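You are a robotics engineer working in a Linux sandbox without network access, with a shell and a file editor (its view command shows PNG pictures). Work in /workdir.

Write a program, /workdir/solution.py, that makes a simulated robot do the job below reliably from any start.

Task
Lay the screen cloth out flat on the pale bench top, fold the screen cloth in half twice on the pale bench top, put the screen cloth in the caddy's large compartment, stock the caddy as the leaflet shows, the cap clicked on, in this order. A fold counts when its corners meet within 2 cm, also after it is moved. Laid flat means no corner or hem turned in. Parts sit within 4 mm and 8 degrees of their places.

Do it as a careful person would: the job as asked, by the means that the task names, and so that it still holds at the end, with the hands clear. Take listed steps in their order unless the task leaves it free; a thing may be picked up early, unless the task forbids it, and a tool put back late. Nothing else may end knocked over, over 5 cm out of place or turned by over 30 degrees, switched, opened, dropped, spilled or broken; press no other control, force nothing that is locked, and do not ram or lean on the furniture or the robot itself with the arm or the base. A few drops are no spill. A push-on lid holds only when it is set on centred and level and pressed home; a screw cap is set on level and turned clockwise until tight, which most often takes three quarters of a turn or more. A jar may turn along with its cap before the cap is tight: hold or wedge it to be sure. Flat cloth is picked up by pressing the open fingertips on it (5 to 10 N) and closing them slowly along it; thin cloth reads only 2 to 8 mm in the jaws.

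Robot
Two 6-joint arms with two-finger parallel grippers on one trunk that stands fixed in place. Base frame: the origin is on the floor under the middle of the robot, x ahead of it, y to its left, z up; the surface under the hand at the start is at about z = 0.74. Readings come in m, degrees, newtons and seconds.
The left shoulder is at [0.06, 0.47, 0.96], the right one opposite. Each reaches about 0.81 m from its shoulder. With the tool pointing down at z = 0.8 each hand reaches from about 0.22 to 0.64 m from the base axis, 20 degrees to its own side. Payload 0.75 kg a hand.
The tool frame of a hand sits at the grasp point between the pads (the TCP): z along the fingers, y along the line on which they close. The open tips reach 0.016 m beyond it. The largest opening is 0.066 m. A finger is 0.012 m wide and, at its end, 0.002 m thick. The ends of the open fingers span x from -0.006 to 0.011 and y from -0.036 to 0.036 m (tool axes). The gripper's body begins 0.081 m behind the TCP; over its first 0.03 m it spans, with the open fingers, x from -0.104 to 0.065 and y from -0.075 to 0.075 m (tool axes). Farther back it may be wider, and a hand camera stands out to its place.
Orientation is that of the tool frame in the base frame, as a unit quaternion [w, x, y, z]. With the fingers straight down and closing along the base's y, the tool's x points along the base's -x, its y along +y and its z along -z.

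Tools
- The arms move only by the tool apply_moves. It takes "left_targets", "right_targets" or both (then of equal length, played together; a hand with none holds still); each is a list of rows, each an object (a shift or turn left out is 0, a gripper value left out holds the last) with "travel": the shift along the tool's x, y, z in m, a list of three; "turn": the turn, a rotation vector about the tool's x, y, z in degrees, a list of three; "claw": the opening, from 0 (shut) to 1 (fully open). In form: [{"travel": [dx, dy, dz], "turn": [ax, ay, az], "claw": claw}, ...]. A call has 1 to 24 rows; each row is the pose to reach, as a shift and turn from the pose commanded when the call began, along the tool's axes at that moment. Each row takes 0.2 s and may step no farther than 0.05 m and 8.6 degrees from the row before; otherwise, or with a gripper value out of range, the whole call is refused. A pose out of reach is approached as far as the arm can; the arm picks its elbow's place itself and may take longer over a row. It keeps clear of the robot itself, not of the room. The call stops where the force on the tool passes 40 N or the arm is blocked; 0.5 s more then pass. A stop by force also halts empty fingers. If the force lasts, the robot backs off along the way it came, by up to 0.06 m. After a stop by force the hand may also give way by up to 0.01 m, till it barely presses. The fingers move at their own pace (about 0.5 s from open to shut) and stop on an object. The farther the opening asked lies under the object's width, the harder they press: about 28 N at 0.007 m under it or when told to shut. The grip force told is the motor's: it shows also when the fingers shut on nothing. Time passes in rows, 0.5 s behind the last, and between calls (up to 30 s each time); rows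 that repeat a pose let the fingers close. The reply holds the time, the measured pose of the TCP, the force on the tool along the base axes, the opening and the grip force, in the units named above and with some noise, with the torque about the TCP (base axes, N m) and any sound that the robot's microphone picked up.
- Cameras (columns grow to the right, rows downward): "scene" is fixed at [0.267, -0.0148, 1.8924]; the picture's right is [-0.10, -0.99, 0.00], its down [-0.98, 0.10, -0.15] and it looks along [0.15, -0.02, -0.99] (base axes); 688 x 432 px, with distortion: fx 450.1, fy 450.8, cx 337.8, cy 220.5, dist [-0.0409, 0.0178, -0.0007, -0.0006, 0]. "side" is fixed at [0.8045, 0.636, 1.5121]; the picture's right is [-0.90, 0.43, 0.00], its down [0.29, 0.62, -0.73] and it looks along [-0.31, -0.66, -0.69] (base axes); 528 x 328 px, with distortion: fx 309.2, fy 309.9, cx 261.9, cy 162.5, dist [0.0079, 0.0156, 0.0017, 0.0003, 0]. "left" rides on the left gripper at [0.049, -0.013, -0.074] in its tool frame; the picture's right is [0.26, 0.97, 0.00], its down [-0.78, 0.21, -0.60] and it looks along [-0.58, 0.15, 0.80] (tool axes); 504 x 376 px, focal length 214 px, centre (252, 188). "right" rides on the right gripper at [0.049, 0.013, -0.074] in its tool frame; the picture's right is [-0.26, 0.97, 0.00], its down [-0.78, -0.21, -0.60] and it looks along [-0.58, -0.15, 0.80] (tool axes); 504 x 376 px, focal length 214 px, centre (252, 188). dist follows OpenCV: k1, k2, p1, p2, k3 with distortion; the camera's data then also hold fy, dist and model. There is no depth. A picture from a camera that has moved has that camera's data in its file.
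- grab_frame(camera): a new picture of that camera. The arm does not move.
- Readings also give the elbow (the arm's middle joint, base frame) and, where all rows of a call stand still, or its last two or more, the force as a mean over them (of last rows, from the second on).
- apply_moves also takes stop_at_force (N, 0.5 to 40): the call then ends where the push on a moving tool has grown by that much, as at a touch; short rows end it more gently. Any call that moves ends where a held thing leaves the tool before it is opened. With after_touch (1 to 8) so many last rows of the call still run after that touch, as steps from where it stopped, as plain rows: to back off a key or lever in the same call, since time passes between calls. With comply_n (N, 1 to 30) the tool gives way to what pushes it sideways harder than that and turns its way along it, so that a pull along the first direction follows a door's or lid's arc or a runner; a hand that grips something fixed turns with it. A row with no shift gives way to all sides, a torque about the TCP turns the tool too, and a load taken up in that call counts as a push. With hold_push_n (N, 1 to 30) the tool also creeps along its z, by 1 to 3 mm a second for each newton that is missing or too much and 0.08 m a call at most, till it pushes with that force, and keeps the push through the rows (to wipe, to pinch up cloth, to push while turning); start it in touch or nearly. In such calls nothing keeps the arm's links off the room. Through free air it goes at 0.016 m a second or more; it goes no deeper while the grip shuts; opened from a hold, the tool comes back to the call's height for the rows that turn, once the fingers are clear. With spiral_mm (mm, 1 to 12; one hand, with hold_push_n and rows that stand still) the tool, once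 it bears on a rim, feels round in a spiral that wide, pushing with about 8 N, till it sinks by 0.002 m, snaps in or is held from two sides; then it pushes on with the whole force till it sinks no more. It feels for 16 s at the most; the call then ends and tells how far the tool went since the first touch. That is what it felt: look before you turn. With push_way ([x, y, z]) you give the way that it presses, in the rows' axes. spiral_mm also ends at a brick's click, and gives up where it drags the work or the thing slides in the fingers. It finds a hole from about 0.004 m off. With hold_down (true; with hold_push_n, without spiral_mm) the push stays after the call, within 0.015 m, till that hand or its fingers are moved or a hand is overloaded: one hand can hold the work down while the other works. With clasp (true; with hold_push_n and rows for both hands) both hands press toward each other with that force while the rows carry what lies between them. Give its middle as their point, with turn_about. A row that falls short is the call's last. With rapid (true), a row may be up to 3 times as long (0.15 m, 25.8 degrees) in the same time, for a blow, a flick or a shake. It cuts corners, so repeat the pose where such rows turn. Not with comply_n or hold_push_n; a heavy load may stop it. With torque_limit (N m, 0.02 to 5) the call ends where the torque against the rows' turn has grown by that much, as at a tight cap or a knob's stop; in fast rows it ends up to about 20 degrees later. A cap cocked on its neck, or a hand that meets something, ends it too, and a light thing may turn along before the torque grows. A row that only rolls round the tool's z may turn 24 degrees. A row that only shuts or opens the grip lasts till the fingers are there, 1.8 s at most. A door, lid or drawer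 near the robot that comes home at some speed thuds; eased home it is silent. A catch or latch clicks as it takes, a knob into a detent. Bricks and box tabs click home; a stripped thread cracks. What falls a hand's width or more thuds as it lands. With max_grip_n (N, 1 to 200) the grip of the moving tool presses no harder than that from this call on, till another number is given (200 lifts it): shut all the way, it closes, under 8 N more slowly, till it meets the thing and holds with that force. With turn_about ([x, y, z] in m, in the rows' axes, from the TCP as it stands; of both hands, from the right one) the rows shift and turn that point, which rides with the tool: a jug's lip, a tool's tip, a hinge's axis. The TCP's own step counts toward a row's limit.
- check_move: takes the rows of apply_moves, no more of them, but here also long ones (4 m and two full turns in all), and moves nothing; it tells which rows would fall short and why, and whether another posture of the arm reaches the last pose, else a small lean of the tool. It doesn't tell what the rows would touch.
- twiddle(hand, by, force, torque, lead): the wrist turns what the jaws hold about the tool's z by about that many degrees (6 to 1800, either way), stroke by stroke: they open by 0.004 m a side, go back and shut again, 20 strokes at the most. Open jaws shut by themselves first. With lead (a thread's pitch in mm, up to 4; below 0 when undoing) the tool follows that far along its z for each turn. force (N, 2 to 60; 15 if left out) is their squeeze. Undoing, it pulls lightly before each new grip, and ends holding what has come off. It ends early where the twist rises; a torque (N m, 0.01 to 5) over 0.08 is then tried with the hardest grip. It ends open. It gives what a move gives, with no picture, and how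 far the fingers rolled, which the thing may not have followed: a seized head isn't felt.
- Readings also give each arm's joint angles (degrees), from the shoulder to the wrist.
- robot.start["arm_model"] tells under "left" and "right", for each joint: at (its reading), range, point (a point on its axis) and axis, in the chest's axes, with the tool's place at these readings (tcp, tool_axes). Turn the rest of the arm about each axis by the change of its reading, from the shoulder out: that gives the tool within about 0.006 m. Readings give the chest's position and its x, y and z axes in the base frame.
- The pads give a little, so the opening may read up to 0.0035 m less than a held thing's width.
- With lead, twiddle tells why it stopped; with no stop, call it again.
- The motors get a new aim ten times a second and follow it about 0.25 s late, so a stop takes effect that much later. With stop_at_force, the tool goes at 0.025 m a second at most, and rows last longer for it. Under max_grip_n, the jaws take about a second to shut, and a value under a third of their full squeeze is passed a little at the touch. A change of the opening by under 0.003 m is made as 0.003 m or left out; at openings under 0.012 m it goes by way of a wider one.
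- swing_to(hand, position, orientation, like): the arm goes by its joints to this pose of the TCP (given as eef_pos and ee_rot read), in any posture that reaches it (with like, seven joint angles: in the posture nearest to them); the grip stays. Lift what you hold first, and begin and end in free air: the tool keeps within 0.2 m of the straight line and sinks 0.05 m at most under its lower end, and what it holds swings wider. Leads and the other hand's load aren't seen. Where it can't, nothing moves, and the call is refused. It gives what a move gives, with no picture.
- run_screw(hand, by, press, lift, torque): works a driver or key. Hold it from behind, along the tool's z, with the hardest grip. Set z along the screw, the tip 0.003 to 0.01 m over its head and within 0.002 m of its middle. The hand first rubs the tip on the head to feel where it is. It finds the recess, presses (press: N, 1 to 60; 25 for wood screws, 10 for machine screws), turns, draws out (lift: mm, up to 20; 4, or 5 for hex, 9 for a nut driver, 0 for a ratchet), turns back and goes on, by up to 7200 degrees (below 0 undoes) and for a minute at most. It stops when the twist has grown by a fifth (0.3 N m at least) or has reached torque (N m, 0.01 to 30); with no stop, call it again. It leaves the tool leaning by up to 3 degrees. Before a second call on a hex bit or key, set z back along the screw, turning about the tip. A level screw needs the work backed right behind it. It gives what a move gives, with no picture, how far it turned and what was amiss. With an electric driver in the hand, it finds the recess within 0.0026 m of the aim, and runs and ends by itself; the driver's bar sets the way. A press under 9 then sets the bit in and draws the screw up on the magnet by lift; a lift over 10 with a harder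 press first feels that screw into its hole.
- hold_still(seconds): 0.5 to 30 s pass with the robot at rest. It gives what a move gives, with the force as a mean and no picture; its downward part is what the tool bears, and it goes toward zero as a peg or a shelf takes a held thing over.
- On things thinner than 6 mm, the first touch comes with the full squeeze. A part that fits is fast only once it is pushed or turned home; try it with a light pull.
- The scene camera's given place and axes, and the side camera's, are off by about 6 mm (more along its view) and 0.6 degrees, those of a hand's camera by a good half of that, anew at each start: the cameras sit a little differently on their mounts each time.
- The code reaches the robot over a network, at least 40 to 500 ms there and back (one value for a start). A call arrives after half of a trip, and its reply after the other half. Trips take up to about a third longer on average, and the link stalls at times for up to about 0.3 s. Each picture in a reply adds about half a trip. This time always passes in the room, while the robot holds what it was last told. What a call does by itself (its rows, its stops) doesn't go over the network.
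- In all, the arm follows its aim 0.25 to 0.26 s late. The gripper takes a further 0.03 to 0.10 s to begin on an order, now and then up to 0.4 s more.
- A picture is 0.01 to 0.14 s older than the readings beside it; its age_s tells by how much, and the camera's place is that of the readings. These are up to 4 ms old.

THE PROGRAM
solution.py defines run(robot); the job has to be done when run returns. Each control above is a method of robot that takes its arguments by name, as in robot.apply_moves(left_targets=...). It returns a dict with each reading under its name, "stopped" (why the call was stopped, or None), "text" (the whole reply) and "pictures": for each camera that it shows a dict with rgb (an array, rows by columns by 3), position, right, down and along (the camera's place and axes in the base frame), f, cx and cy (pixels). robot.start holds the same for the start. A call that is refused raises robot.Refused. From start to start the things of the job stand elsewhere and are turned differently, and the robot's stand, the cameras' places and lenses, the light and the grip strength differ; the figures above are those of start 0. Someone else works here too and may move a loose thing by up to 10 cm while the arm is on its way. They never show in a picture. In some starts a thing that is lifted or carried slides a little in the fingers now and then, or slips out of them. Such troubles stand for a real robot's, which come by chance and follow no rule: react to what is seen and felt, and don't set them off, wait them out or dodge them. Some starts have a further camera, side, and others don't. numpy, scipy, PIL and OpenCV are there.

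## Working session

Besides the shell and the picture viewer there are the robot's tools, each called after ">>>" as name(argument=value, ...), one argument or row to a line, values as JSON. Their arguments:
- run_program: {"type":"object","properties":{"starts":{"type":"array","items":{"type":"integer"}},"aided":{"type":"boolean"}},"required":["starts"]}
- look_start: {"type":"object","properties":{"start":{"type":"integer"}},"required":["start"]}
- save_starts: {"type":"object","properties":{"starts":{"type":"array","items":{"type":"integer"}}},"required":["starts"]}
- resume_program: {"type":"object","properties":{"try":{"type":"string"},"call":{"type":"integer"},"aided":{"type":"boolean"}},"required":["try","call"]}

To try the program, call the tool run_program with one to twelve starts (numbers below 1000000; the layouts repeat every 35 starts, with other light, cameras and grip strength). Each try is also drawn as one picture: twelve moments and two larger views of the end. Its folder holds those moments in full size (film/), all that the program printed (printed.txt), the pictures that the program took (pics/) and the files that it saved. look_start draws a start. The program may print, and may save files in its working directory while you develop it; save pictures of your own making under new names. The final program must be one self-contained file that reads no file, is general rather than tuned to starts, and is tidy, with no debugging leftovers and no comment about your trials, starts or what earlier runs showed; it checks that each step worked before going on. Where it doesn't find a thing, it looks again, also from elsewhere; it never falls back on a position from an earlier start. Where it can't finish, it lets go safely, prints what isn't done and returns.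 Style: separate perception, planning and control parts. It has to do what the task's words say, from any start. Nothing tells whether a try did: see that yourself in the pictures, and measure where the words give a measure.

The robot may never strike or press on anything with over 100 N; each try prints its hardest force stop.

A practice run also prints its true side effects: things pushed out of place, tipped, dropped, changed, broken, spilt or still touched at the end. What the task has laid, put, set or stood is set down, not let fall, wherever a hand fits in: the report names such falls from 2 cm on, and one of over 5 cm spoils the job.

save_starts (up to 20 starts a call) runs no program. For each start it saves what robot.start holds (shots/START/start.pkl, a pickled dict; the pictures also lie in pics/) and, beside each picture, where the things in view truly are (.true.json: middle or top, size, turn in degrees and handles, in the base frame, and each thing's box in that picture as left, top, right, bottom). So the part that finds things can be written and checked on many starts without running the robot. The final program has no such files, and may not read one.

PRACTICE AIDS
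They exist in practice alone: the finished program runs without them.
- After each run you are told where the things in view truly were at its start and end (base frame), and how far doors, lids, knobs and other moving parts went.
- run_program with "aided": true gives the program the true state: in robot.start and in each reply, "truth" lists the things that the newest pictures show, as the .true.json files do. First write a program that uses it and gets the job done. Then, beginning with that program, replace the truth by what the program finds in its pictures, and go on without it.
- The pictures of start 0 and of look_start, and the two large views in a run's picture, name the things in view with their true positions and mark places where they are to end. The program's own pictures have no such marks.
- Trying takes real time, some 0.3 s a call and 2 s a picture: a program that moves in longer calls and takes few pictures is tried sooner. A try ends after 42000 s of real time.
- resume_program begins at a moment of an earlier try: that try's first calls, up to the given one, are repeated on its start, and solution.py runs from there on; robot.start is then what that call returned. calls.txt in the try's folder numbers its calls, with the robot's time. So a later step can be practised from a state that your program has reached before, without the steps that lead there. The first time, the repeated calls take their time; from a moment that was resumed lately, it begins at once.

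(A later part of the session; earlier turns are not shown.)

```bash
cd /workdir; cat src/50_control.py src/52_part_skills.py
```

```text
# ======================================================================================
# Control: soft arms that follow true poses
# ======================================================================================

ROW_TIME, ROWS_PER_CALL = 0.2, 24
ROW_SHIFT, ROW_TURN = 0.048, 8.2


def quaternion(axes):
    x, y, z, w = Rotation.from_matrix(axes).as_quat()
    return [float(w), float(x), float(y), float(z)]


def eased(count):
    """Shares of a way after each of count rows, with a soft start and stop."""
    t = np.arange(1, count + 1) / count
    return t - 0.6 * np.sin(2 * np.pi * t) / (2 * np.pi)


def rows_needed(start, goal, speed):
    turn = np.degrees(length(turn_vector(start.axes.T @ goal.axes)))
    return int(np.ceil(1.6 * max(length(goal.place - start.place) / (speed * ROW_TIME), turn / 7.0, 0.6)))


def straight(start, goal, speed=0.15, count=None):
    """Poses that take the fingertips along a straight line."""
    turn = turn_vector(start.axes.T @ goal.axes)
    return [Pose.with_tip(start.tip + t * (goal.tip - start.tip), start.axes @ turn_matrix(t * turn))
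            for t in eased(count or rows_needed(start, goal, speed))]


def around(side, start, goal, speed=0.2):
    """Poses that take the hand round its shoulder, never twisting the wrist past its stop."""
    def coordinates(pose):
        reach = pose.place - SHOULDER[side]
        axes = rot_z(-heading(reach)) @ pose.axes
        axis = np.cross(-UP, axes[:, 2])
        lean = unit(axis) * np.arctan2(length(axis), -axes[2, 2])
        twist = heading((turn_matrix(-lean) @ axes @ FINGERS_DOWN)[:, 0])
        return np.r_[heading(reach), length(reach[:2]), reach[2], twist, lean]

    def pose_at(c):
        return Pose(SHOULDER[side] + at_height(c[1] * direction(c[0]), c[2]),
                    rot_z(c[0]) @ turn_matrix(c[4:]) @ rot_z(c[3]) @ FINGERS_DOWN)

    first, change = coordinates(start), coordinates(goal) - coordinates(start)
    fine = [pose_at(first + t * change) for t in np.linspace(0, 1, 9)]
    count = int(np.ceil(sum(rows_needed(a, b, speed) - 0.5 for a, b in zip(fine, fine[1:]))))
    return [pose_at(first + t * change) for t in eased(count)]


class Arm:
    """One arm: its errors, where it was told to be, and where the motors say it is."""

    def __init__(self, side):
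        self.side, self.errors = side, ArmErrors(side)
        self.joints = self.command = self.aim = None
        self.way, self.trim = np.ones(6), np.zeros(6)
        self.width = self.opening = FULL_OPENING
        self.force, self.in_step = np.zeros(3), False

    def update(self, reply):
        w, x, y, z = reply[self.side + "_ee_rot"]
        read = Pose(np.array(reply[self.side + "_eef_pos"]), Rotation.from_quat([x, y, z, w]).as_matrix())
        self.joints, self.width = inverse(self.side, read), reply[self.side + "_gripper_width"]
        self.force = np.array(reply.get(self.side + "_mean force", reply[self.side + "_contact_force"]))

    @property
    def pose(self):
        return self.errors.true_pose(self.joints)

    @property
    def goal(self):
        return self.errors.true_pose(self.aim)

    def lag(self):
        """By how much each joint stays off its command, from weight and from friction."""
        shoulder, elbow, wrist = gravity_levers(self.aim)
        sag = np.array([0, 3.0 * shoulder, 1.6 * elbow, 0, 1.2 * wrist, 0])
        friction = np.array([0.06, 0.17 + 1.7 * shoulder, 0.42, 0.08, 0.2, 0.15])
        return sag - friction * self.way + self.trim

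    def command_for(self, pose):
        """Take aim at a true pose and give the pose to command for it."""
        aim = self.errors.motor_angles(pose)
        self.way = np.clip(self.way + (aim - self.aim) / 0.04, -1, 1)
        self.aim = aim
        return forward(self.side, aim - self.lag())

    def lost_command(self):
        """After a stop, the commanded pose is the measured one."""
        self.aim, self.way, self.in_step = self.joints.copy(), np.zeros(6), False
        self.command = forward(self.side, self.aim)


class Rig:
    """The robot: moves in true poses, and pictures with true camera poses."""

    def __init__(self, robot):
        self.robot, self.arms = robot, {side: Arm(side) for side in SIDES}
        self.scene_pose, self.reply = None, None
        self.take(robot.start)
        for arm in self.arms.values():
            arm.lost_command()

    def take(self, reply):
        self.reply = reply
        for arm in self.arms.values():
            arm.update(reply)
        return reply

    @property
    def errors(self):
        return {side: arm.errors for side, arm in self.arms.items()}

    def swing(self, side, pose):
        """Go to a pose through free air; this also makes the commanded pose known exactly."""
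        arm = self.arms[side]
        arm.trim, arm.in_step = np.zeros(6), True
        arm.command = arm.command_for(pose)
        reply = self.take(self.robot.swing_to(hand=side, position=arm.command.place.tolist(),
                                              orientation=quaternion(arm.command.axes)))
        if reply["stopped"]:
            arm.lost_command()

    def play(self, paths, openings=None, **options):
        """Follow a list of true poses with each hand named; openings gives widths, one or one a row."""
        openings = openings or {}
        count = max([len(path) for path in paths.values()] + [np.size(widths) for widths in openings.values()])
        padded = lambda items: list(items) + [items[-1]] * (count - len(items))
        sides = [side for side in SIDES if side in paths or side in openings]
        commands = {side: [self.arms[side].command_for(pose) for pose in padded(paths[side])] if side in paths
                    else [self.arms[side].command] * count for side in sides}
        widths = {side: padded(np.atleast_1d(openings[side])) for side in openings}
        steps, last = [], {side: self.arms[side].command for side in sides}
        for i in range(count):
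            pieces = max(self.pieces(last[side], commands[side][i]) for side in sides)
            for k in range(1, pieces + 1):
                steps.append({side: (self.between(last[side], commands[side][i], k / pieces),
                                     widths[side][i] if side in widths else None) for side in sides})
            last = {side: commands[side][i] for side in sides}
        size = int(np.ceil(len(steps) / np.ceil(len(steps) / ROWS_PER_CALL)))
        for first in range(0, len(steps), size):
            chunk = steps[first:first + size]
            rows = {side + "_targets": [self.row(self.arms[side], *step[side]) for step in chunk] for side in sides}
            reply = self.take(self.robot.apply_moves(**rows, **options))
            for side in sides:
                self.arms[side].command, width = chunk[-1][side]
                if width is not None:
                    self.arms[side].opening = width
                if reply["stopped"]:
                    self.arms[side].lost_command()
            if reply["stopped"]:
                break
        return reply

    @staticmethod
    def pieces(start, goal):
        turn = np.degrees(length(turn_vector(start.axes.T @ goal.axes)))
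        return int(max(length(goal.place - start.place) / ROW_SHIFT, turn / ROW_TURN)) + 1

    @staticmethod
    def between(start, goal, share):
        return Pose(start.place + share * (goal.place - start.place),
                    start.axes @ turn_matrix(share * turn_vector(start.axes.T @ goal.axes)))

    @staticmethod
    def row(arm, pose, width):
        row = {"travel": arm.command.local(pose.place).tolist(),
               "turn": np.degrees(turn_vector(arm.command.axes.T @ pose.axes)).tolist()}
        if width is not None:
            row["claw"] = float(np.clip(width / FULL_OPENING, 0, 1))
        return row

    def move(self, side, *poses, speed=0.15, opening=None, **options):
        """Go straight through the poses, one after the other."""
        stations = [self.arms[side].goal, *poses]
        path = [pose for a, b in zip(stations, stations[1:]) for pose in straight(a, b, speed)]
        return self.play({side: path}, None if opening is None else {side: opening}, **options)

    def glide(self, goals, speed=0.15, openings=None, **options):
        """Take each hand named straight to its goal, all in the same time."""
        count = max(rows_needed(self.arms[side].goal, goal, speed) for side, goal in goals.items())
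        return self.play({side: straight(self.arms[side].goal, goal, count=count) for side, goal in goals.items()},
                         openings, **options)

    def travel(self, goals, speed=0.25, openings=None):
        """Take each hand named round its shoulder to its goal, clear of the other arm."""
        paths = transit({side: arm.goal for side, arm in self.arms.items()}, goals, speed)
        if paths is None:
            for side in SIDES:
                self.play({side: around(side, self.arms[side].goal, stowed(side), speed)})
            paths = transit({side: arm.goal for side, arm in self.arms.items()}, goals, speed)
        if paths is None:
            raise Trouble("the arms are in each other's way")
        return self.play(paths, openings)

    def withdraw(self, side):
        """Draw the hand back along its fingers to a safe height, and learn its commanded pose anew if that is in doubt."""
        arm = self.arms[side]
        if arm.goal.tip[2] < SAFE_Z - 0.015:
            self.move(side, drawn_back(arm.goal))
        if not arm.in_step or length(arm.pose.tip - arm.goal.tip) > 0.006:
            self.swing(side, arm.pose.shifted(UP * 0.01))

    def stow(self, *sides):
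        for side in sides:
            self.withdraw(side)
        away = [side for side in sides if length(self.arms[side].goal.place - stowed(side).place) > 0.02]
        if away:
            self.travel({side: stowed(side) for side in away}, speed=0.3)

    def fetch(self, side, pose, opening):
        """Bring one empty hand to a pose in free air, with the other out of the way."""
        self.stow(*(other for other in SIDES if other != side))
        self.withdraw(side)
        self.travel({side: pose}, openings={side: opening})
        self.withdraw(side)

    def press(self, side, force, rows=10, **options):
        """Creep straight down till the hand pushes with a force."""
        arm = self.arms[side]
        reply = self.take(self.robot.apply_moves(**{side + "_targets": [{"travel": [0, 0, 0]}] * rows}, hold_push_n=force,
                                                 push_way=(-UP @ arm.pose.axes).tolist(), **options))
        arm.lost_command()
        return reply

    def settle(self, side, tolerance=0.001, tries=3):
        """In free air, trim the command until the hand is at its goal."""
        arm = self.arms[side]
        for _ in range(tries):
            if length(arm.pose.tip - arm.goal.tip) < tolerance:
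                break
            error = arm.aim - arm.joints
            turned = (error * arm.way < 0) & (abs(error) > 0.1)
            arm.trim -= np.where(turned, 0.0, error * (abs(error) > 0.03))
            arm.way = np.where(turned, np.sign(error), arm.way)
            self.play({side: [arm.goal] * 2})

    def grip(self, openings, rows=3, **options):
        """Take the fingers of each hand named to a width, evenly over some rows."""
        widths = {side: np.linspace(self.arms[side].width, width, rows + 1)[1:] for side, width in openings.items()}
        return self.play({}, widths, **options)

    def look(self, camera, frames=1):
        pictures = [self.robot.grab_frame(camera=camera)["pictures"][camera] for _ in range(frames)]
        view = View({**pictures[-1], "rgb": np.mean([picture["rgb"] for picture in pictures], axis=0, dtype=np.float32)})
        if camera in SIDES:
            axes = view.pose.axes @ CAMERA_AXES[camera].T
            view.joints = inverse(camera, Pose(view.pose.place - axes @ CAMERA_PLACE[camera], axes))
            arm = self.arms[camera]
            view.pose, view.hidden = arm.errors.camera_pose(view.joints), finger_mask(view, arm.errors.camera_on_hand(), arm.width)
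        elif self.scene_pose is not None:
            view.pose = self.scene_pose
        return view


# ======================================================================================
# Control: taking, carrying and seating parts
# ======================================================================================

PART_GRIP = 16                    # N: enough to carry and seat a part, and gentle on the cap and the bulb


class Mishap(Exception):
    """Something went wrong that a fresh look and another try may mend."""


class Handler:
    """One hand's work on one part, from the first look to letting go."""

    def __init__(self, rig, bench, part, plan):
        self.rig, self.bench, self.part, self.plan = rig, bench, part, plan
        self.side, self.arm = plan.side, rig.arms[plan.side]
        self.grip = self.held = self.view = None          # the part is at self.held with the hand at self.grip

    def pose_for(self, foot):
        return pose_to_put(self.grip, self.held, Sighting(self.part, foot, UP), self.plan.put_yaw)

    def check_hold(self):
        if self.arm.width < self.part.grip_width * 0.6 or "left the" in (self.rig.reply["stopped"] or ""):
            self.held = None
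            raise Mishap(f"the {self.part.name} is not in the fingers")

    def go(self, path):
        stopped = self.rig.play({self.side: path})["stopped"]
        self.check_hold()
        if stopped:
            raise Mishap(f"the hand was stopped: {stopped}")

    def go_to(self, pose, speed=0.08):
        self.go(straight(self.arm.goal, pose, speed))

    def take(self):
        """Look once more from close by, then grip the part."""
        rig, plan, expected = self.rig, self.plan, self.bench.loose[self.part]
        rig.fetch(self.side, drawn_back(grasp_pose(expected, plan.take_yaw, plan.lean)), FULL_OPENING)
        seen = self.bench.update_from_hand(rig.look(self.side), self.part)
        log('take', self.part.name, plan, 'seen', seen and (seen.foot, seen.axis, seen.score), true_part(rig, self.part))  #D
        if seen is None:
            del self.bench.loose[self.part]
            raise Mishap(f"the {self.part.name} is not where it was")
        if length(seen.middle - expected.middle) > 0.012 or seen.axis @ expected.axis < 0.96:
            raise Mishap(f"the {self.part.name} has moved")
        pose = grasp_pose(seen, plan.take_yaw, plan.lean)
        if rig.move(self.side, drawn_back(pose), pose, speed=0.12, opening=wide_opening(self.part))["stopped"]:
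            raise Mishap(f"the hand met something on its way to the {self.part.name}")
        rig.settle(self.side)
        across = self.arm.pose.axes[:, 1]
        self.grip, self.held = self.arm.pose, replace(seen, foot=seen.foot + across * ((self.arm.pose.place - seen.middle) @ across))
        rig.grip({self.side: 0.0}, rows=1, max_grip_n=PART_GRIP)
        log('gripped', self.arm.width, true_part(rig, self.part))  #D
        self.check_hold()
        del self.bench.loose[self.part]

    def lift(self):
        """Raise the part to carrying height and stand it upright."""
        raised = self.arm.goal.shifted(UP * (CARRY_Z - self.held.foot[2]))
        if not self.held.standing:
            raised = self.arm.goal.shifted(UP * 0.03)
            self.go_to(raised)
            foot = at_height(raised.point(PADS), CARRY_Z - 0.015)
            raised = pose_to_put(self.grip, self.held, Sighting(self.part, foot, UP), heading(raised.axes[:, 1]) - 90)
        self.go_to(raised)
        self.inspect()

    def inspect(self):
        """See how the part sits in the fingers now, and give the picture without it."""
        self.view, hand = self.rig.look(self.side), self.arm.pose
        guess = self.held.carried(self.grip, hand)
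        seen = fit_held(self.view, guess, hand)
        log('inspect', 'shift', mm(hand.local(seen.foot) - hand.local(guess.foot)), 'tilt %.1f' % seen.tilt, 'score %.2f' % seen.score, 'foot', mm(seen.foot), 'w', self.arm.width, true_part(self.rig, self.part))  #D
        shot(self.view, 'held', seen.pieces())  #D
        if seen.score < 0.25:
            raise Mishap(f"the {self.part.name} sits badly in the fingers")
        self.grip, self.held = hand, seen
        return hide(self.view, seen, margin=4)

    def carry(self, pose):
        hand = self.arm.goal
        path = carry_path(self.arm.errors, hand, self.held.carried(self.grip, hand), pose, self.bench.solids())
        if path is None:
            raise Mishap(f"there is no way to carry the {self.part.name}")
        self.go(path)

    def let_go(self):
        self.rig.grip({self.side: narrow_opening(self.part)}, rows=3)
        self.held = None
        self.rig.withdraw(self.side)

    def set_down(self, foot):
        """Stand the part on the bench, and see that it stays up."""
        self.carry(self.pose_for(at_height(foot, CARRY_Z)))
        self.inspect()
        self.go_to(self.pose_for(foot + UP * 0.006))
        self.rig.settle(self.side)
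        self.go_to(self.pose_for(foot - UP * 0.0015), speed=0.02)
        log('down', mm(self.arm.pose.tip - self.arm.goal.tip), self.arm.force, true_part(self.rig, self.part))  #D
        self.bench.loose[self.part] = resting(self.part, foot, foot[2])
        self.let_go()
        self.bench.update_from_hand(self.rig.look(self.side), self.part)
        log('set', mm(foot), true_part(self.rig, self.part))  #D

    def find_socket(self):
        """Bring the part beside its socket and see where that is."""
        bench = self.bench
        empty = [part for part in SOCKETS if part not in bench.seated]
        for _ in range(3):
            above = self.pose_for(at_height(bench.seat(self.part).foot, CARRY_Z))
            self.carry(peeping_pose(self.arm.errors, bench, self.grip, self.held, self.view, above, bench.solids()))
            view = bench.without_seated(self.inspect())
            caddy, shine = fit_sockets(view, bench.caddy, self.part, empty)
            log('socket', mm(caddy.middle - bench.caddy.middle), 'shine %.2f' % shine, 'share', rim_in_view(view, caddy, self.part).mean(), mm(caddy.place(SOCKETS[self.part][0])))  #D
            shot(view, 'socket', [(rim_points(caddy, self.part), None)])  #D
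            if shine > 0.08:
                return bench.note_caddy(caddy)
            bench.note_caddy(find_box(self.rig.look("scene"), CADDY, "grey", bench.floor_at) or bench.caddy)
        raise Mishap(f"the socket of the {self.part.name} cannot be seen")

    def sink(self, foot, rim, depth):
        """Lower the part from just above a rim to a depth below it, feeling for the hole if need be."""
        self.go_to(self.pose_for(at_height(foot, rim + 0.004)))
        self.rig.settle(self.side, tolerance=0.0005)
        log('above', mm(self.arm.pose.tip - self.arm.goal.tip), true_part(self.rig, self.part))  #D
        self.go_to(self.pose_for(at_height(foot, rim - depth)), speed=0.02)
        log('sunk', mm(self.arm.pose.tip - self.arm.goal.tip), self.arm.force, true_part(self.rig, self.part))  #D
        if self.arm.pose.tip[2] - self.arm.goal.tip[2] < depth / 2:
            return
        self.go_to(self.pose_for(at_height(foot, rim + 0.001)), speed=0.03)
        self.rig.press(self.side, 10, spiral_mm=5)
        self.check_hold()
        log('spiral', mm(self.held.carried(self.grip, self.arm.pose).foot - foot), true_part(self.rig, self.part))  #D
        if self.held.carried(self.grip, self.arm.pose).foot[2] > rim - depth / 2:
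            raise Mishap(f"the {self.part.name} does not go in")

    def seat(self):
        """Stand the part in its socket."""
        self.find_socket()
        foot = self.bench.seat(self.part).foot
        self.sink(foot, BENCH_Z + SOCKETS[self.part][1], 0.008)
        self.go_to(self.arm.goal.shifted(UP * (foot[2] - 0.001 - self.held.carried(self.grip, self.arm.goal).foot[2])), speed=0.04)
        log('seated', mm(self.arm.pose.tip - self.arm.goal.tip), self.arm.force, true_part(self.rig, self.part))  #D
        self.let_go()

    def put_on_bottle(self):
        """Set the cap on the bottle's collar and press it home."""
        bench = self.bench
        top = bench.seat(BOTTLE).at(BOTTLE.height)
        self.carry(self.pose_for(at_height(top + [-0.05, 0, 0], CARRY_Z + 0.04)))
        self.go_to(self.pose_for(top + [-0.05, 0, 0.008]))
        self.go_to(self.pose_for(top + [0, 0, 0.012]))
        view = self.inspect()
        bottle = fit_resting(view, bench.seat(BOTTLE), BENCH_Z + LINING)
        log('bottle', mm(bottle.foot), bottle.score, true_part(self.rig, BOTTLE))  #D
        shot(view, 'bottle', bottle.pieces())  #D
        self.go_to(self.pose_for(bottle.at(BOTTLE.height + 0.003)))
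        self.sink(bottle.foot, bottle.at(0.103)[2], 0.008)
        self.rig.press(self.side, 20)
        log('pressed', mm(self.held.carried(self.grip, self.arm.pose).foot - bottle.foot), self.arm.force, true_part(self.rig, self.part))  #D
        self.let_go()
```

```bash
cd /workdir; cat src/62_part_jobs.py src/32_plan_parts.py src/24_bench.py src/60_setup.py
```

```text
# ======================================================================================
# The job: clearing room and stocking the caddy
# ======================================================================================

SEARCH_POSES = [("left", 5, 0.33), ("left", 5, 0.5), ("left", 35, 0.5), ("left", 45, 0.34),
                ("right", 55, 0.4), ("right", 35, 0.5), ("right", 5, 0.42), ("right", -15, 0.3)]


def survey(rig, bench):
    """Look at the whole bench with the arms out of the way."""
    rig.stow(*SIDES)
    scene = rig.look("scene", 2)
    bench.update(scene)
    return scene


def locate(rig, bench, part):
    """Where a part is; if that is not known, look for it from above and then with the hands' cameras."""
    if part not in bench.loose:
        survey(rig, bench)
    for side, azimuth, reach in SEARCH_POSES:
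        if part not in bench.loose:
            rig.fetch(side, polar_pose(side, azimuth, reach, 0.97), FULL_OPENING)
            bench.update_from_hand(rig.look(side), part)
    if part not in bench.loose:
        raise Trouble(f"the {part.name} cannot be found")
    return bench.loose[part]


def handle(rig, bench, part, plan, finish):
    """Take a part and finish with it as told. After a mishap, stand it somewhere if it is still held."""
    handler = Handler(rig, bench, part, plan)
    try:
        handler.take()
        handler.lift()
        finish(handler)
        return True
    except Mishap as mishap:
        log('MISHAP', mishap)  #D
        rescue(handler)
        return False


def rescue(handler):
    rig, side = handler.rig, handler.side
    try:
        if handler.held:
            here = handler.held.carried(handler.grip, handler.arm.goal).foot
            handler.go_to(handler.arm.goal.shifted(UP * max(CARRY_Z - here[2], 0.035 * (handler.part is CAP))))
            for spot in free_spots(handler.bench, handler.part, [], lambda spots: length(spots - here[:2])):
                grasp = best_grasp(handler.arm.errors, spot, handler.plan.lean, narrow_opening(handler.part), handler.bench.solids())
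                if grasp:
                    handler.plan.put_yaw = grasp[1]
                    return handler.set_down(spot.foot)
    except Mishap as mishap:
        log('MISHAP in rescue', mishap)  #D
    if handler.arm.width < narrow_opening(handler.part) - 0.004:
        rig.grip({side: narrow_opening(handler.part)})
    rig.withdraw(side)


def shift_part(rig, bench, part, keep_out, cost, sides=SIDES):
    """Stand a part on the cheapest free spot that a hand can bring it to; False if there is no way."""
    sighting = locate(rig, bench, part)
    for side in sides:
        reach = lambda spots: length(spots - SHOULDER[side][:2])
        spots = free_spots(bench, part, keep_out, lambda spots: cost(spots) + 20 * np.maximum(abs(reach(spots) - 0.44) - 0.17, 0))
        plan = plan_transfer(rig.errors[side], bench, sighting, spots)
        if plan:
            handle(rig, bench, part, plan, lambda handler: handler.set_down(plan.goal.foot))
            return True
    return False


def make_way(rig, bench, part, keep_out):
    """Move the nearest neighbour of a part that no hand can get at."""
    here = bench.loose[part].middle[:2]
    others = sorted((other for other in bench.loose if other not in (part, BRUSH)),
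                    key=lambda other: length(bench.loose[other].middle[:2] - here))
    room = Solid(here, 0, radius=0.15)
    return any(shift_part(rig, bench, other, keep_out + [room], lambda spots: length(spots - here))
               for other in others if length(bench.loose[other].middle[:2] - here) < 0.14)


def stock_part(rig, bench, part):
    """Put one part in its place, by way of the middle of the bench if the right hand cannot reach it."""
    relay = lambda spots: length(spots - [bench.corner[0] + 0.12, -0.06])
    for _ in range(10):
        sighting = locate(rig, bench, part)
        plan = plan_transfer(rig.errors["right"], bench, sighting, [bench.seat(part)]) if sighting.standing else None
        if plan and plan.cost < 8:
            if handle(rig, bench, part, plan, Handler.put_on_bottle if part is CAP else Handler.seat):
                bench.seated.append(part)
                return
        elif not shift_part(rig, bench, part, [], relay) and not make_way(rig, bench, part, []):
            raise Trouble(f"no hand can get at the {part.name}")
    raise Trouble(f"the {part.name} could not be put in its place")


# ======================================================================================
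# Planning: taking a part from one place to another
# ======================================================================================

PADS = np.array([TIP[0], 0.0, 0.0])          # midway between the pads, in tool axes
CARRY_Z = BENCH_Z + 0.044                    # a foot at this height passes over the tray and the caddy


def wide_opening(part):
    return min(part.grip_width + 0.022, FULL_OPENING)


def narrow_opening(part):
    return min(max(part.grip_width + 0.012, 0.03), FULL_OPENING)


def grasp_pose(sighting, yaw, lean):
    """The hand on a part. The lean is that against the part's axis; on a lying part the yaw is 0 or 180."""
    frame = np.eye(3) if sighting.standing else rot_z(heading(sighting.axis)) @ rot_y(sighting.tilt)
    axes = frame @ hand_axes(yaw, lean)
    pose = Pose(sighting.at(sighting.part.grip_height) - axes @ PADS, axes)
    floor = (sighting.balls() @ [0, 0, 1, -1]).min()
    too_low = floor + 0.002 - (pose.tip[2] - 0.005 * abs(axes[2, 0]))
    return pose.shifted(axes[:, 2] * max(too_low, 0) / axes[2, 2])


def drawn_back(pose, z=SAFE_Z - 0.012):
    """The pose from which the hand comes in along its fingers, with its tips above all that stands near."""
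    shift = pose.axes[:, 2] * max(z - pose.tip[2], 0.04) / min(pose.axes[2, 2], -0.5)
    return pose.shifted(np.minimum(shift, [0.02, 1, 1]))


def grasp_cost(errors, pose, opening, solids, cloth):
    """What speaks against a grasp and the way to it; None if it cannot be made."""
    way = [Pose(place, pose.axes) for place in np.linspace(pose.place, drawn_back(pose).place, 5)]
    spare = min(reach_left(errors, step) for step in (way[0], way[-1], pose.shifted(UP * 0.05)))
    if spare < 2:
        return None
    balls = np.vstack([hand_balls(step, opening) for step in way])
    room = clearance(balls, solids)
    if room < 0.002 or (pose.point(HAND_BALLS[:, :3])[:, 2] - HAND_BALLS[:, 3]).min() < BENCH_Z + 0.006:
        return None
    fingers = pose.point(TIP + np.outer([-1, 1], [0, opening / 2, 0]))
    on_cloth = max(cloth.depth(fingers).max() + 0.012, 0) if cloth else 0
    twist = wrap(heading(-pose.axes[:, 0]) - heading(pose.place - SHOULDER[errors.side]))
    return (max(0.02 - room, 0) / 0.01) ** 2 + (max(12 - spare, 0) / 10) ** 2 + on_cloth / 0.01 + (twist / 120) ** 2


def best_grasp(errors, sighting, lean, opening, solids, cloth=None):
    """The cost and the yaw of the best grasp with a given lean; None if there is none."""
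    yaws = range(0, 360, 15) if sighting.standing else [0 if lean > 0 else 180]
    costs = [(grasp_cost(errors, grasp_pose(sighting, yaw, lean), opening, solids, cloth), yaw) for yaw in yaws]
    return min([option for option in costs if option[0] is not None], default=None)


@dataclass
class Transfer:
    """How one hand takes a part and where it brings it."""
    side: str
    lean: float
    take_yaw: float
    goal: Sighting
    put_yaw: float
    cost: float


def plan_transfer(errors, bench, sighting, goals):
    """The best way to take a part to the first of the goals that can be reached; None if none can."""
    part, solids = sighting.part, bench.solids(without=[sighting.part])
    leans = [lean for lean in (0, 12, 22, 30, 38, 45, 52) if lean >= part.least_lean] if sighting.standing else (52, 58, -48, -54)
    takes = {lean: best_grasp(errors, sighting, lean, wide_opening(part), solids, bench.cloth) for lean in leans}
    takes = {lean: take for lean, take in takes.items() if take}
    for goal in goals if takes else ():
        around_goal = bench.solids(without=[part, BOTTLE]) if goal.foot[2] > CARRY_Z else solids
        puts = {lean: best_grasp(errors, goal, lean, narrow_opening(part), around_goal) for lean in takes}
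        plans = [Transfer(errors.side, lean, takes[lean][1], goal, put[1], takes[lean][0] + put[0] + (lean / 40) ** 2)
                 for lean, put in puts.items() if put]
        if plans:
            return min(plans, key=lambda plan: plan.cost)
    return None


def pose_to_put(hand, held, goal, yaw):
    """The hand's pose that brings the part it holds upright to a goal, with the fingers closing across the yaw."""
    across = unit(np.cross(hand.axes[:, 1], held.axis))
    now = np.array([across, np.cross(held.axis, across), held.axis]).T
    axes = rot_z(yaw) @ now.T @ hand.axes
    return Pose(goal.foot - axes @ hand.local(held.foot), axes)


def level_path(side, start, goal, vias, speed=0.16):
    """Poses that turn only about the upright while the hand goes by way of some places."""
    swivel = lambda pose: wrap(heading(pose.axes[:, 1]) - 90 - heading(pose.place - SHOULDER[side]))
    turn = swivel(goal) - swivel(start) + heading(goal.place - SHOULDER[side]) - heading(start.place - SHOULDER[side])
    places = np.array([start.place, *vias, goal.place])
    way = np.r_[0, np.cumsum(length(np.diff(places, axis=0)) + 1e-6)]
    rest = turn_vector((rot_z(turn) @ start.axes).T @ goal.axes)
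    count = int(max(way[-1] / (speed * ROW_TIME), abs(turn) / 7) * 1.6) + 2
    return [Pose(np.array([np.interp(t * way[-1], way, column) for column in places.T]),
                 rot_z(t * turn) @ start.axes @ turn_matrix(t * rest)) for t in eased(count)]


def carry_path(errors, hand, held, goal, solids):
    """A way for a hand with an upright part: low, round what stands in the way, else over it. None if there is none."""
    def fits(path, margin):
        return all(reach_left(errors, pose) > 0.5 and
                   clearance(np.vstack([hand_balls(pose, held.part.grip_width), held.carried(hand, pose).balls()]), solids)
                   > min(margin, 0.002 + 0.4 * min(length(pose.place - end.place) for end in (hand, goal)))
                   for pose in path[len(path) // 2::2] + path[:len(path) // 2:2])

    z = max(hand.place[2], goal.place[2])
    detour = lambda via: length(via - hand.place) + length(via - goal.place)
    vias = sorted((np.array([x, y, z]) for x in np.arange(0.28, 0.67, 0.048) for y in np.arange(-0.62, 0.5, 0.06)), key=detour)
    over = hand.place[2] + SAFE_Z - 0.02 - held.foot[2]
    routes = [[]] + [[via] for via in vias[:70]] + [[at_height(hand.place, over), at_height(goal.place, over)]]
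    tall = [solid for solid in solids if solid.top > CARRY_Z]
    solids = tall or solids
    for margin, route in itertools.product((0.018, 0.006), routes):
        path = level_path(errors.side, hand, goal, route)
        if fits(path, margin):
            return path
    return None


def free_spots(bench, part, keep_out, cost):
    """Places on the bench where a part could stand with room for a hand round it, cheapest first."""
    spots = np.array([bench.place(back, right) for back in np.arange(0.06, 0.42, 0.02) for right in np.arange(0.07, 1.11, 0.02)])
    solids = bench.solids(without=[part])
    room = np.min([solid.beside(spots) - (0.025 if solid.top < CARRY_Z else 0.045) for solid in solids], 0)
    free = room > part.grip_width / 2
    for solid in keep_out:
        free &= solid.beside(spots) > 0
    if bench.cloth:
        free &= bench.cloth.depth(spots) < -0.06
    spots = spots[free][np.argsort(cost(spots[free]) - 2 * np.minimum(room[free], 0.05))]
    chosen = []
    for spot in spots:
        if len(chosen) < 8 and all(length(spot - other) > 0.035 for other in chosen):
            chosen.append(spot)
    return [resting(part, spot, BENCH_Z) for spot in chosen]


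def peeping_pose(rig_arm, bench, hand, held, view, pose, solids):
    """A pose close to the given one from which the camera sees the rim of the held part's socket past the part."""
    mount, best = rig_arm.camera_on_hand(), None
    for shift in sorted(itertools.product((0, 0.02, -0.02), (0, -0.025, 0.025, -0.045, 0.045)), key=length):
        there = pose.shifted(at_height(shift, 0))
        load = held.carried(hand, there)
        balls = np.vstack([hand_balls(there, held.part.grip_width), load.balls()])
        if reach_left(rig_arm, there) > 1.5 and clearance(balls, [solid for solid in solids if solid.top > CARRY_Z]) > 0.006:
            seen = view.without(False)
            seen.pose = Pose(there.point(mount.place), there.axes @ mount.axes)
            share = rim_in_view(bench.without_seated(hide(seen, load, margin=5)), bench.caddy, held.part).mean()
            if best is None or share > best[0] + 0.1:
                best = share, there
    return best[1] if best else pose


# ======================================================================================
# Perception: the caddy's sockets, and what is known of the bench
# ======================================================================================

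BENCH_WIDTH = 1.24
LINING = 0.004                    # the floors of the tray and the caddy lie this high above the bench
TRAY = Solid(np.zeros(2), BENCH_Z + 0.018, half=(0.04, 0.125))
CADDY = Solid(np.zeros(2), BENCH_Z + 0.036, half=(0.14, 0.106))
COMPARTMENT = Solid(np.array([-0.036, 0.0]), BENCH_Z + LINING, half=(0.1, 0.101))
SOCKETS = {     # from left to right as the leaflet has them: place in the caddy, height and radius of the rim
    BOTTLE: ((0.104, 0.077), 0.037, 0.0203), BRUSH: ((0.104, 0.0297), 0.037, 0.0106),
    TUBE: ((0.104, -0.013), 0.037, 0.0155), BULB: ((0.104, -0.0695), 0.028, 0.0173)}
CAP_SEAT = 0.089                  # the height on the bottle of the cap's lower edge when it is on


def rim_points(caddy, part, wider=0.0):
    place, height, radius = SOCKETS[part]
    circle = np.array([direction(angle) for angle in range(0, 360, 8)])
    return np.c_[caddy.place(place) + (radius + wider) * circle, np.full(len(circle), BENCH_Z + height)]


def rim_in_view(view, caddy, part):
    """Which points of a socket's rim the picture shows."""
    pixels = view.project(rim_points(caddy, part))
    return view.inside(pixels, 3) & (sample(view.hidden, pixels) == 0)


def fit_sockets(view, caddy, part, empty):
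    """The caddy moved to where the empty sockets' rims shine, one of them best; and how clearly that one shows."""
    shade = np.log(blur(view.rgb.mean(2), 0.6) + 4)
    moved = lambda x: replace(caddy, middle=caddy.middle + x)

    def shine(box, which):
        inner, rim, outer = (sample(shade, view.project(rim_points(box, which, wider))) for wider in (-0.0022, 0, 0.0022))
        ridge = np.minimum(rim - inner, rim - outer) + rim - (inner + outer) / 2
        return (ridge.clip(-0.2, 0.5) * rim_in_view(view, box, which)).mean()

    everywhere = itertools.product(np.arange(-0.015, 0.0151, 0.0015), repeat=2)
    rough = max(everywhere, key=lambda x: sum(shine(moved(x), which) for which in empty))
    best = moved(climb(lambda x: shine(moved(x), part), rough, [0.001, 0.001]))
    return best, shine(best, part)


class Bench:
    """What is known of the bench top and the things on it."""

    def __init__(self, scene):
        self.corner = find_bench_corner(scene)
        self.tray = self.caddy = self.cloth = None
        self.loose, self.seated = {}, []
        self.update(scene)
        if self.caddy is None or self.tray is None:
            raise Trouble("the caddy and the tray are not both in view")

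    def place(self, back, right):
        """The point so far behind the bench's front edge and so far from its left edge."""
        return self.corner + [back, -right]

    def floor_at(self, places):
        """The height on which a part would rest; 0 off the part of the bench that is in use."""
        places = np.asarray(places)[..., :2]
        in_use = (abs(places - self.place(0.23, BENCH_WIDTH / 2)) < [0.23, BENCH_WIDTH / 2]).all(-1)
        lined = sum(box.beside(places) < 0 for box in (self.tray, self.caddy) if box)
        return in_use * (BENCH_Z + LINING * lined)

    def seat(self, part):
        """The part in its place in the caddy."""
        foot = at_height(self.caddy.place(SOCKETS[BOTTLE if part is CAP else part][0]), BENCH_Z + LINING)
        return Sighting(part, foot + (part is CAP) * CAP_SEAT * UP, UP)

    def without_seated(self, view):
        for part in self.seated:
            view = hide(view, self.seat(part), margin=4)
        return view

    def note_caddy(self, caddy):
        self.caddy = replace(caddy, yaw=wrap(caddy.yaw, 180))

    def update(self, scene):
        """Take in a picture of the scene camera. The slim brush is too faint in it, but its ring is on the tray."""
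        tray, caddy = find_box(scene, TRAY, "tray", self.floor_at), find_box(scene, CADDY, "grey", self.floor_at)
        if caddy and (not self.caddy or length(caddy.middle - self.caddy.middle) > 0.012):
            self.note_caddy(caddy)
        if tray and (not self.tray or length(tray.middle - self.tray.middle) > 0.012):
            if not self.tray or BRUSH in self.loose and length(self.loose[BRUSH].foot[:2] - self.tray.middle) < 0.02:
                self.loose[BRUSH] = resting(BRUSH, tray.middle, BENCH_Z + LINING)
            self.tray = tray
        self.cloth = see_cloth(scene, self.floor_at)
        wanted = [part for part in PARTS if part is not BRUSH and part not in self.seated]
        self.loose.update(find_parts(self.without_seated(scene), self.floor_at, wanted, least=0.2))

    def update_from_hand(self, view, part):
        """Look for a part in a picture of a hand's camera."""
        wanted = [other for other in ([BOTTLE] if part is CAP else []) + [part] if other not in self.seated]
        found = find_parts(self.without_seated(view), self.floor_at, wanted, least=0.38)
        self.loose.update(found)
        return found.get(part)

    def fixtures(self):
        """The wall on the right, the leads, and the leaflet that leans away at the back."""
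        back = [Solid(self.place(depth + 0.3, BENCH_WIDTH / 2), BENCH_Z + top, half=(0.3, BENCH_WIDTH / 2))
                for depth, top in ((0.475, 0.07), (0.51, 0.15), (0.55, 0.3))]
        return back + [Solid(self.place(0.3, BENCH_WIDTH + 0.3), 2.0, half=(1.0, 0.3)),
                       Solid(self.place(0.45, 1.15), BENCH_Z + 0.012, half=(0.21, 0.07))]

    def caddy_solids(self):
        caddy = self.caddy
        return caddy.hollow(BENCH_Z + LINING) + [Solid(caddy.place((0.0655, 0)), caddy.top, 0.0015, (0, caddy.half[1]), caddy.yaw)] + [
            Solid(caddy.place(place), BENCH_Z + height, radius + 0.001) for place, height, radius in SOCKETS.values()]

    def solids(self, without=()):
        sightings = [sighting for sighting in (*self.loose.values(), *map(self.seat, self.seated)) if sighting.part not in without]
        return (self.fixtures() + self.tray.hollow(BENCH_Z + LINING) + self.caddy_solids()
                + [solid for sighting in sightings for solid in sighting.solids()])


# ======================================================================================
# The job: getting ready
# ======================================================================================

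SURVEY_POSES = {        # azimuth, reach, height, lean, twist
    "left": [(58, 0.42, 0.97, 0, -20), (48, 0.54, 0.95, 0, 30), (45, 0.62, 0.94, 25, -30), (35, 0.48, 0.94, -10, -60),
             (20, 0.42, 0.94, 0, 60), (25, 0.32, 0.95, 10, 0), (60, 0.56, 0.94, 20, -70), (38, 0.46, 0.98, -15, 70)],
    "right": [(50, 0.40, 0.97, 0, -20), (48, 0.54, 0.95, 0, 30), (45, 0.62, 0.94, 25, -30), (28, 0.52, 0.92, -10, -50),
              (10, 0.50, 0.92, 0, 60), (25, 0.32, 0.92, 10, 0), (30, 0.56, 0.90, 15, -70), (35, 0.44, 0.96, -15, 70)]}


def get_ready(rig):
    """Clear the scene camera's view and calibrate the cameras and arms on the bench top."""
    for side in SIDES:
        here = rig.arms[side].pose
        rig.swing(side, Pose(at_height(here.place, max(here.place[2], 1.0)), hand_axes(0)))
    rig.travel({side: stowed(side) for side in SIDES}, openings={side: FULL_OPENING for side in SIDES})
    scene, views = rig.look("scene", 3), {side: [] for side in SIDES}
    given = scene.pose
    for attempt in range(2):
        for side in SIDES:
            for azimuth, reach, z, lean, twist in SURVEY_POSES[side]:
                rig.travel({side: polar_pose(side, azimuth - 6 * attempt, reach - 0.04 * attempt, z, lean, twist)})
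                views[side].append(rig.look(side))
            rig.travel({side: stowed(side)})
        scene.pose, errors = given, {side: ArmErrors(side) for side in SIDES}
        misfit = calibrate(scene, views, errors)
        if misfit < 6:
            rig.scene_pose = scene.pose
            for side in SIDES:
                rig.arms[side].errors = errors[side]
            return scene
    raise Trouble("the cameras could not be calibrated on the bench top")
```

>>> run_program(
  starts=[2,8,13,27],
  aided=true,
)

```text
start 2: the program ran to its end; ended at 617 s after 312 calls; force stops 0; side effects: none; picture: runs/032_start2/film.png
truly, at the start (base frame, m): screen cloth middle [0.485, 0.108, 0.76], its own corners [[0.601, 0.103, 0.746], [0.547, 0.123, 0.741], [0.451, 0.196, 0.741], [0.451, 0.051, 0.777]], 27% lying open; pale bench top top [0.645, -0.14, 0.74], turned 90.0 degrees; caddy's large compartment top [0.464, -0.435, 0.744], turned -90.0 degrees; screen cleaner middle [0.498, 0.252, 0.799], turned -54.0 degrees; dusting brush middle [0.326, 0.201, 0.8], turned -95.0 degrees; swab tube middle [0.336, 0.294, 0.789], turned -50.0 degrees; air bulb middle [0.331, 0.047, 0.801], turned -26.0 degrees; pump cap middle [0.311, 0.137, 0.759], turned -80.0 degrees; supplies tray middle [0.325, 0.196, 0.749], turned -95.0 degrees
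truly, at the end (base frame, m): screen cloth middle [0.474, 0.098, 0.757], its own corners [[0.599, 0.107, 0.746], [0.544, 0.127, 0.741], [0.388, 0.17, 0.741], [0.454, 0.051, 0.773]], 27% lying open; pale bench top top [0.645, -0.14, 0.74], turned 90.0 degrees; caddy's large compartment top [0.464, -0.435, 0.744], turned -90.0 degrees; screen cleaner middle [0.731, -0.287, 0.758], turned -112.0 degrees; dusting brush middle [0.29, 0.175, 0.76], turned -52.0 degrees; swab tube middle [0.603, -0.45, 0.789], turned -140.0 degrees; air bulb middle [0.631, -0.472, 0.795], turned -42.0 degrees; pump cap middle [0.514, -0.368, 0.758], turned -71.0 degrees; supplies tray middle [0.325, 0.196, 0.749], turned -95.0 degrees

start 8: the program ran to its end; ended at 392 s after 183 calls; force stops 0; side effects: none; picture: runs/032_start8/film.png
truly, at the start (base frame, m): screen cloth middle [0.482, 0.129, 0.761], its own corners [[0.588, 0.13, 0.752], [0.52, 0.164, 0.741], [0.427, 0.138, 0.741], [0.501, 0.018, 0.776]], 23% lying open; pale bench top top [0.595, -0.19, 0.74], turned 90.0 degrees; caddy's large compartment top [0.414, -0.485, 0.744], turned -90.0 degrees; screen cleaner middle [0.449, 0.195, 0.799], turned -136.0 degrees; dusting brush middle [0.28, 0.135, 0.8], turned -90.0 degrees; swab tube middle [0.308, 0.28, 0.785], turned 4.0 degrees; air bulb middle [0.377, 0.016, 0.801], turned 172.0 degrees; pump cap middle [0.275, 0.024, 0.759], turned -177.0 degrees; supplies tray middle [0.28, 0.13, 0.749], turned -90.0 degrees
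truly, at the end (base frame, m): screen cloth middle [0.479, 0.128, 0.76], its own corners [[0.588, 0.132, 0.751], [0.52, 0.164, 0.741], [0.431, 0.135, 0.742], [0.5, 0.021, 0.776]], 23% lying open; pale bench top top [0.595, -0.19, 0.74], turned 90.0 degrees; caddy's large compartment top [0.414, -0.485, 0.744], turned -90.0 degrees; screen cleaner middle [0.367, -0.523, 0.762], turned 61.0 degrees; dusting brush middle [0.553, -0.457, 0.8], turned -74.0 degrees; swab tube middle [0.553, -0.5, 0.789], turned -162.0 degrees; air bulb middle [0.552, -0.557, 0.805], turned 157.0 degrees; pump cap middle [0.744, -0.514, 0.754], turned -103.0 degrees; supplies tray middle [0.28, 0.13, 0.749], turned -90.0 degrees

start 13: the program ran to its end; ended at 409 s after 217 calls; force stops 0; side effects: none; picture: runs/032_start13/film.png
truly, at the start (base frame, m): screen cloth middle [0.449, 0.064, 0.76], its own corners [[0.562, 0.034, 0.748], [0.526, 0.066, 0.741], [0.411, 0.156, 0.741], [0.365, -0.052, 0.756]], 31% lying open; pale bench top top [0.645, -0.19, 0.74], turned 90.0 degrees; caddy's large compartment top [0.464, -0.485, 0.744], turned -90.0 degrees; screen cleaner middle [0.316, 0.169, 0.803], turned -154.0 degrees; dusting brush middle [0.326, 0.107, 0.8], turned -91.0 degrees; swab tube middle [0.415, 0.219, 0.785], turned -88.0 degrees; air bulb middle [0.552, -0.05, 0.801], turned -76.0 degrees; pump cap middle [0.551, 0.151, 0.755], turned 159.0 degrees; supplies tray middle [0.326, 0.102, 0.749], turned -91.0 degrees
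truly, at the end (base frame, m): screen cloth middle [0.449, 0.061, 0.759], its own corners [[0.561, 0.033, 0.749], [0.529, 0.065, 0.741], [0.41, 0.156, 0.741], [0.378, -0.063, 0.741]], 31% lying open; pale bench top top [0.645, -0.19, 0.74], turned 90.0 degrees; caddy's large compartment top [0.464, -0.485, 0.744], turned -90.0 degrees; screen cleaner middle [0.604, -0.409, 0.803], turned 138.0 degrees; dusting brush middle [0.741, -0.54, 0.75], turned 56.0 degrees; swab tube middle [0.604, -0.5, 0.789], turned 107.0 degrees; air bulb middle [0.568, -0.639, 0.765], turned -20.0 degrees; pump cap middle [0.604, -0.409, 0.852], turned 80.0 degrees; supplies tray middle [0.326, 0.102, 0.749], turned -91.0 degrees

start 27: the program ran to its end; ended at 415 s after 226 calls; force stops 0; side effects: none; picture: runs/032_start27/film.png
truly, at the start (base frame, m): screen cloth middle [0.459, 0.219, 0.758], its own corners [[0.565, 0.179, 0.744], [0.526, 0.215, 0.741], [0.438, 0.328, 0.741], [0.43, 0.159, 0.752]], 28% lying open; pale bench top top [0.645, -0.14, 0.74], turned 90.0 degrees; caddy's large compartment top [0.464, -0.435, 0.744], turned -90.0 degrees; screen cleaner middle [0.461, 0.073, 0.799], turned 40.0 degrees; dusting brush middle [0.306, 0.167, 0.8], turned -89.0 degrees; swab tube middle [0.478, 0.357, 0.753], turned -48.0 degrees; air bulb middle [0.3, 0.013, 0.801], turned 105.0 degrees; pump cap middle [0.393, 0.311, 0.755], turned 146.0 degrees; supplies tray middle [0.306, 0.162, 0.749], turned -89.0 degrees
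truly, at the end (base frame, m): screen cloth middle [0.457, 0.217, 0.757], its own corners [[0.565, 0.179, 0.744], [0.526, 0.215, 0.741], [0.438, 0.324, 0.741], [0.428, 0.156, 0.752]], 28% lying open; pale bench top top [0.645, -0.14, 0.74], turned 90.0 degrees; caddy's large compartment top [0.464, -0.435, 0.744], turned -90.0 degrees; screen cleaner middle [0.306, -0.119, 0.758], turned 151.0 degrees; dusting brush middle [0.602, -0.407, 0.8], turned -131.0 degrees; swab tube middle [0.602, -0.45, 0.789], turned -13.0 degrees; air bulb middle [0.633, -0.471, 0.794], turned 119.0 degrees; pump cap middle [0.393, 0.311, 0.755], turned 146.0 degrees; supplies tray middle [0.306, 0.162, 0.749], turned -89.0 degrees
```

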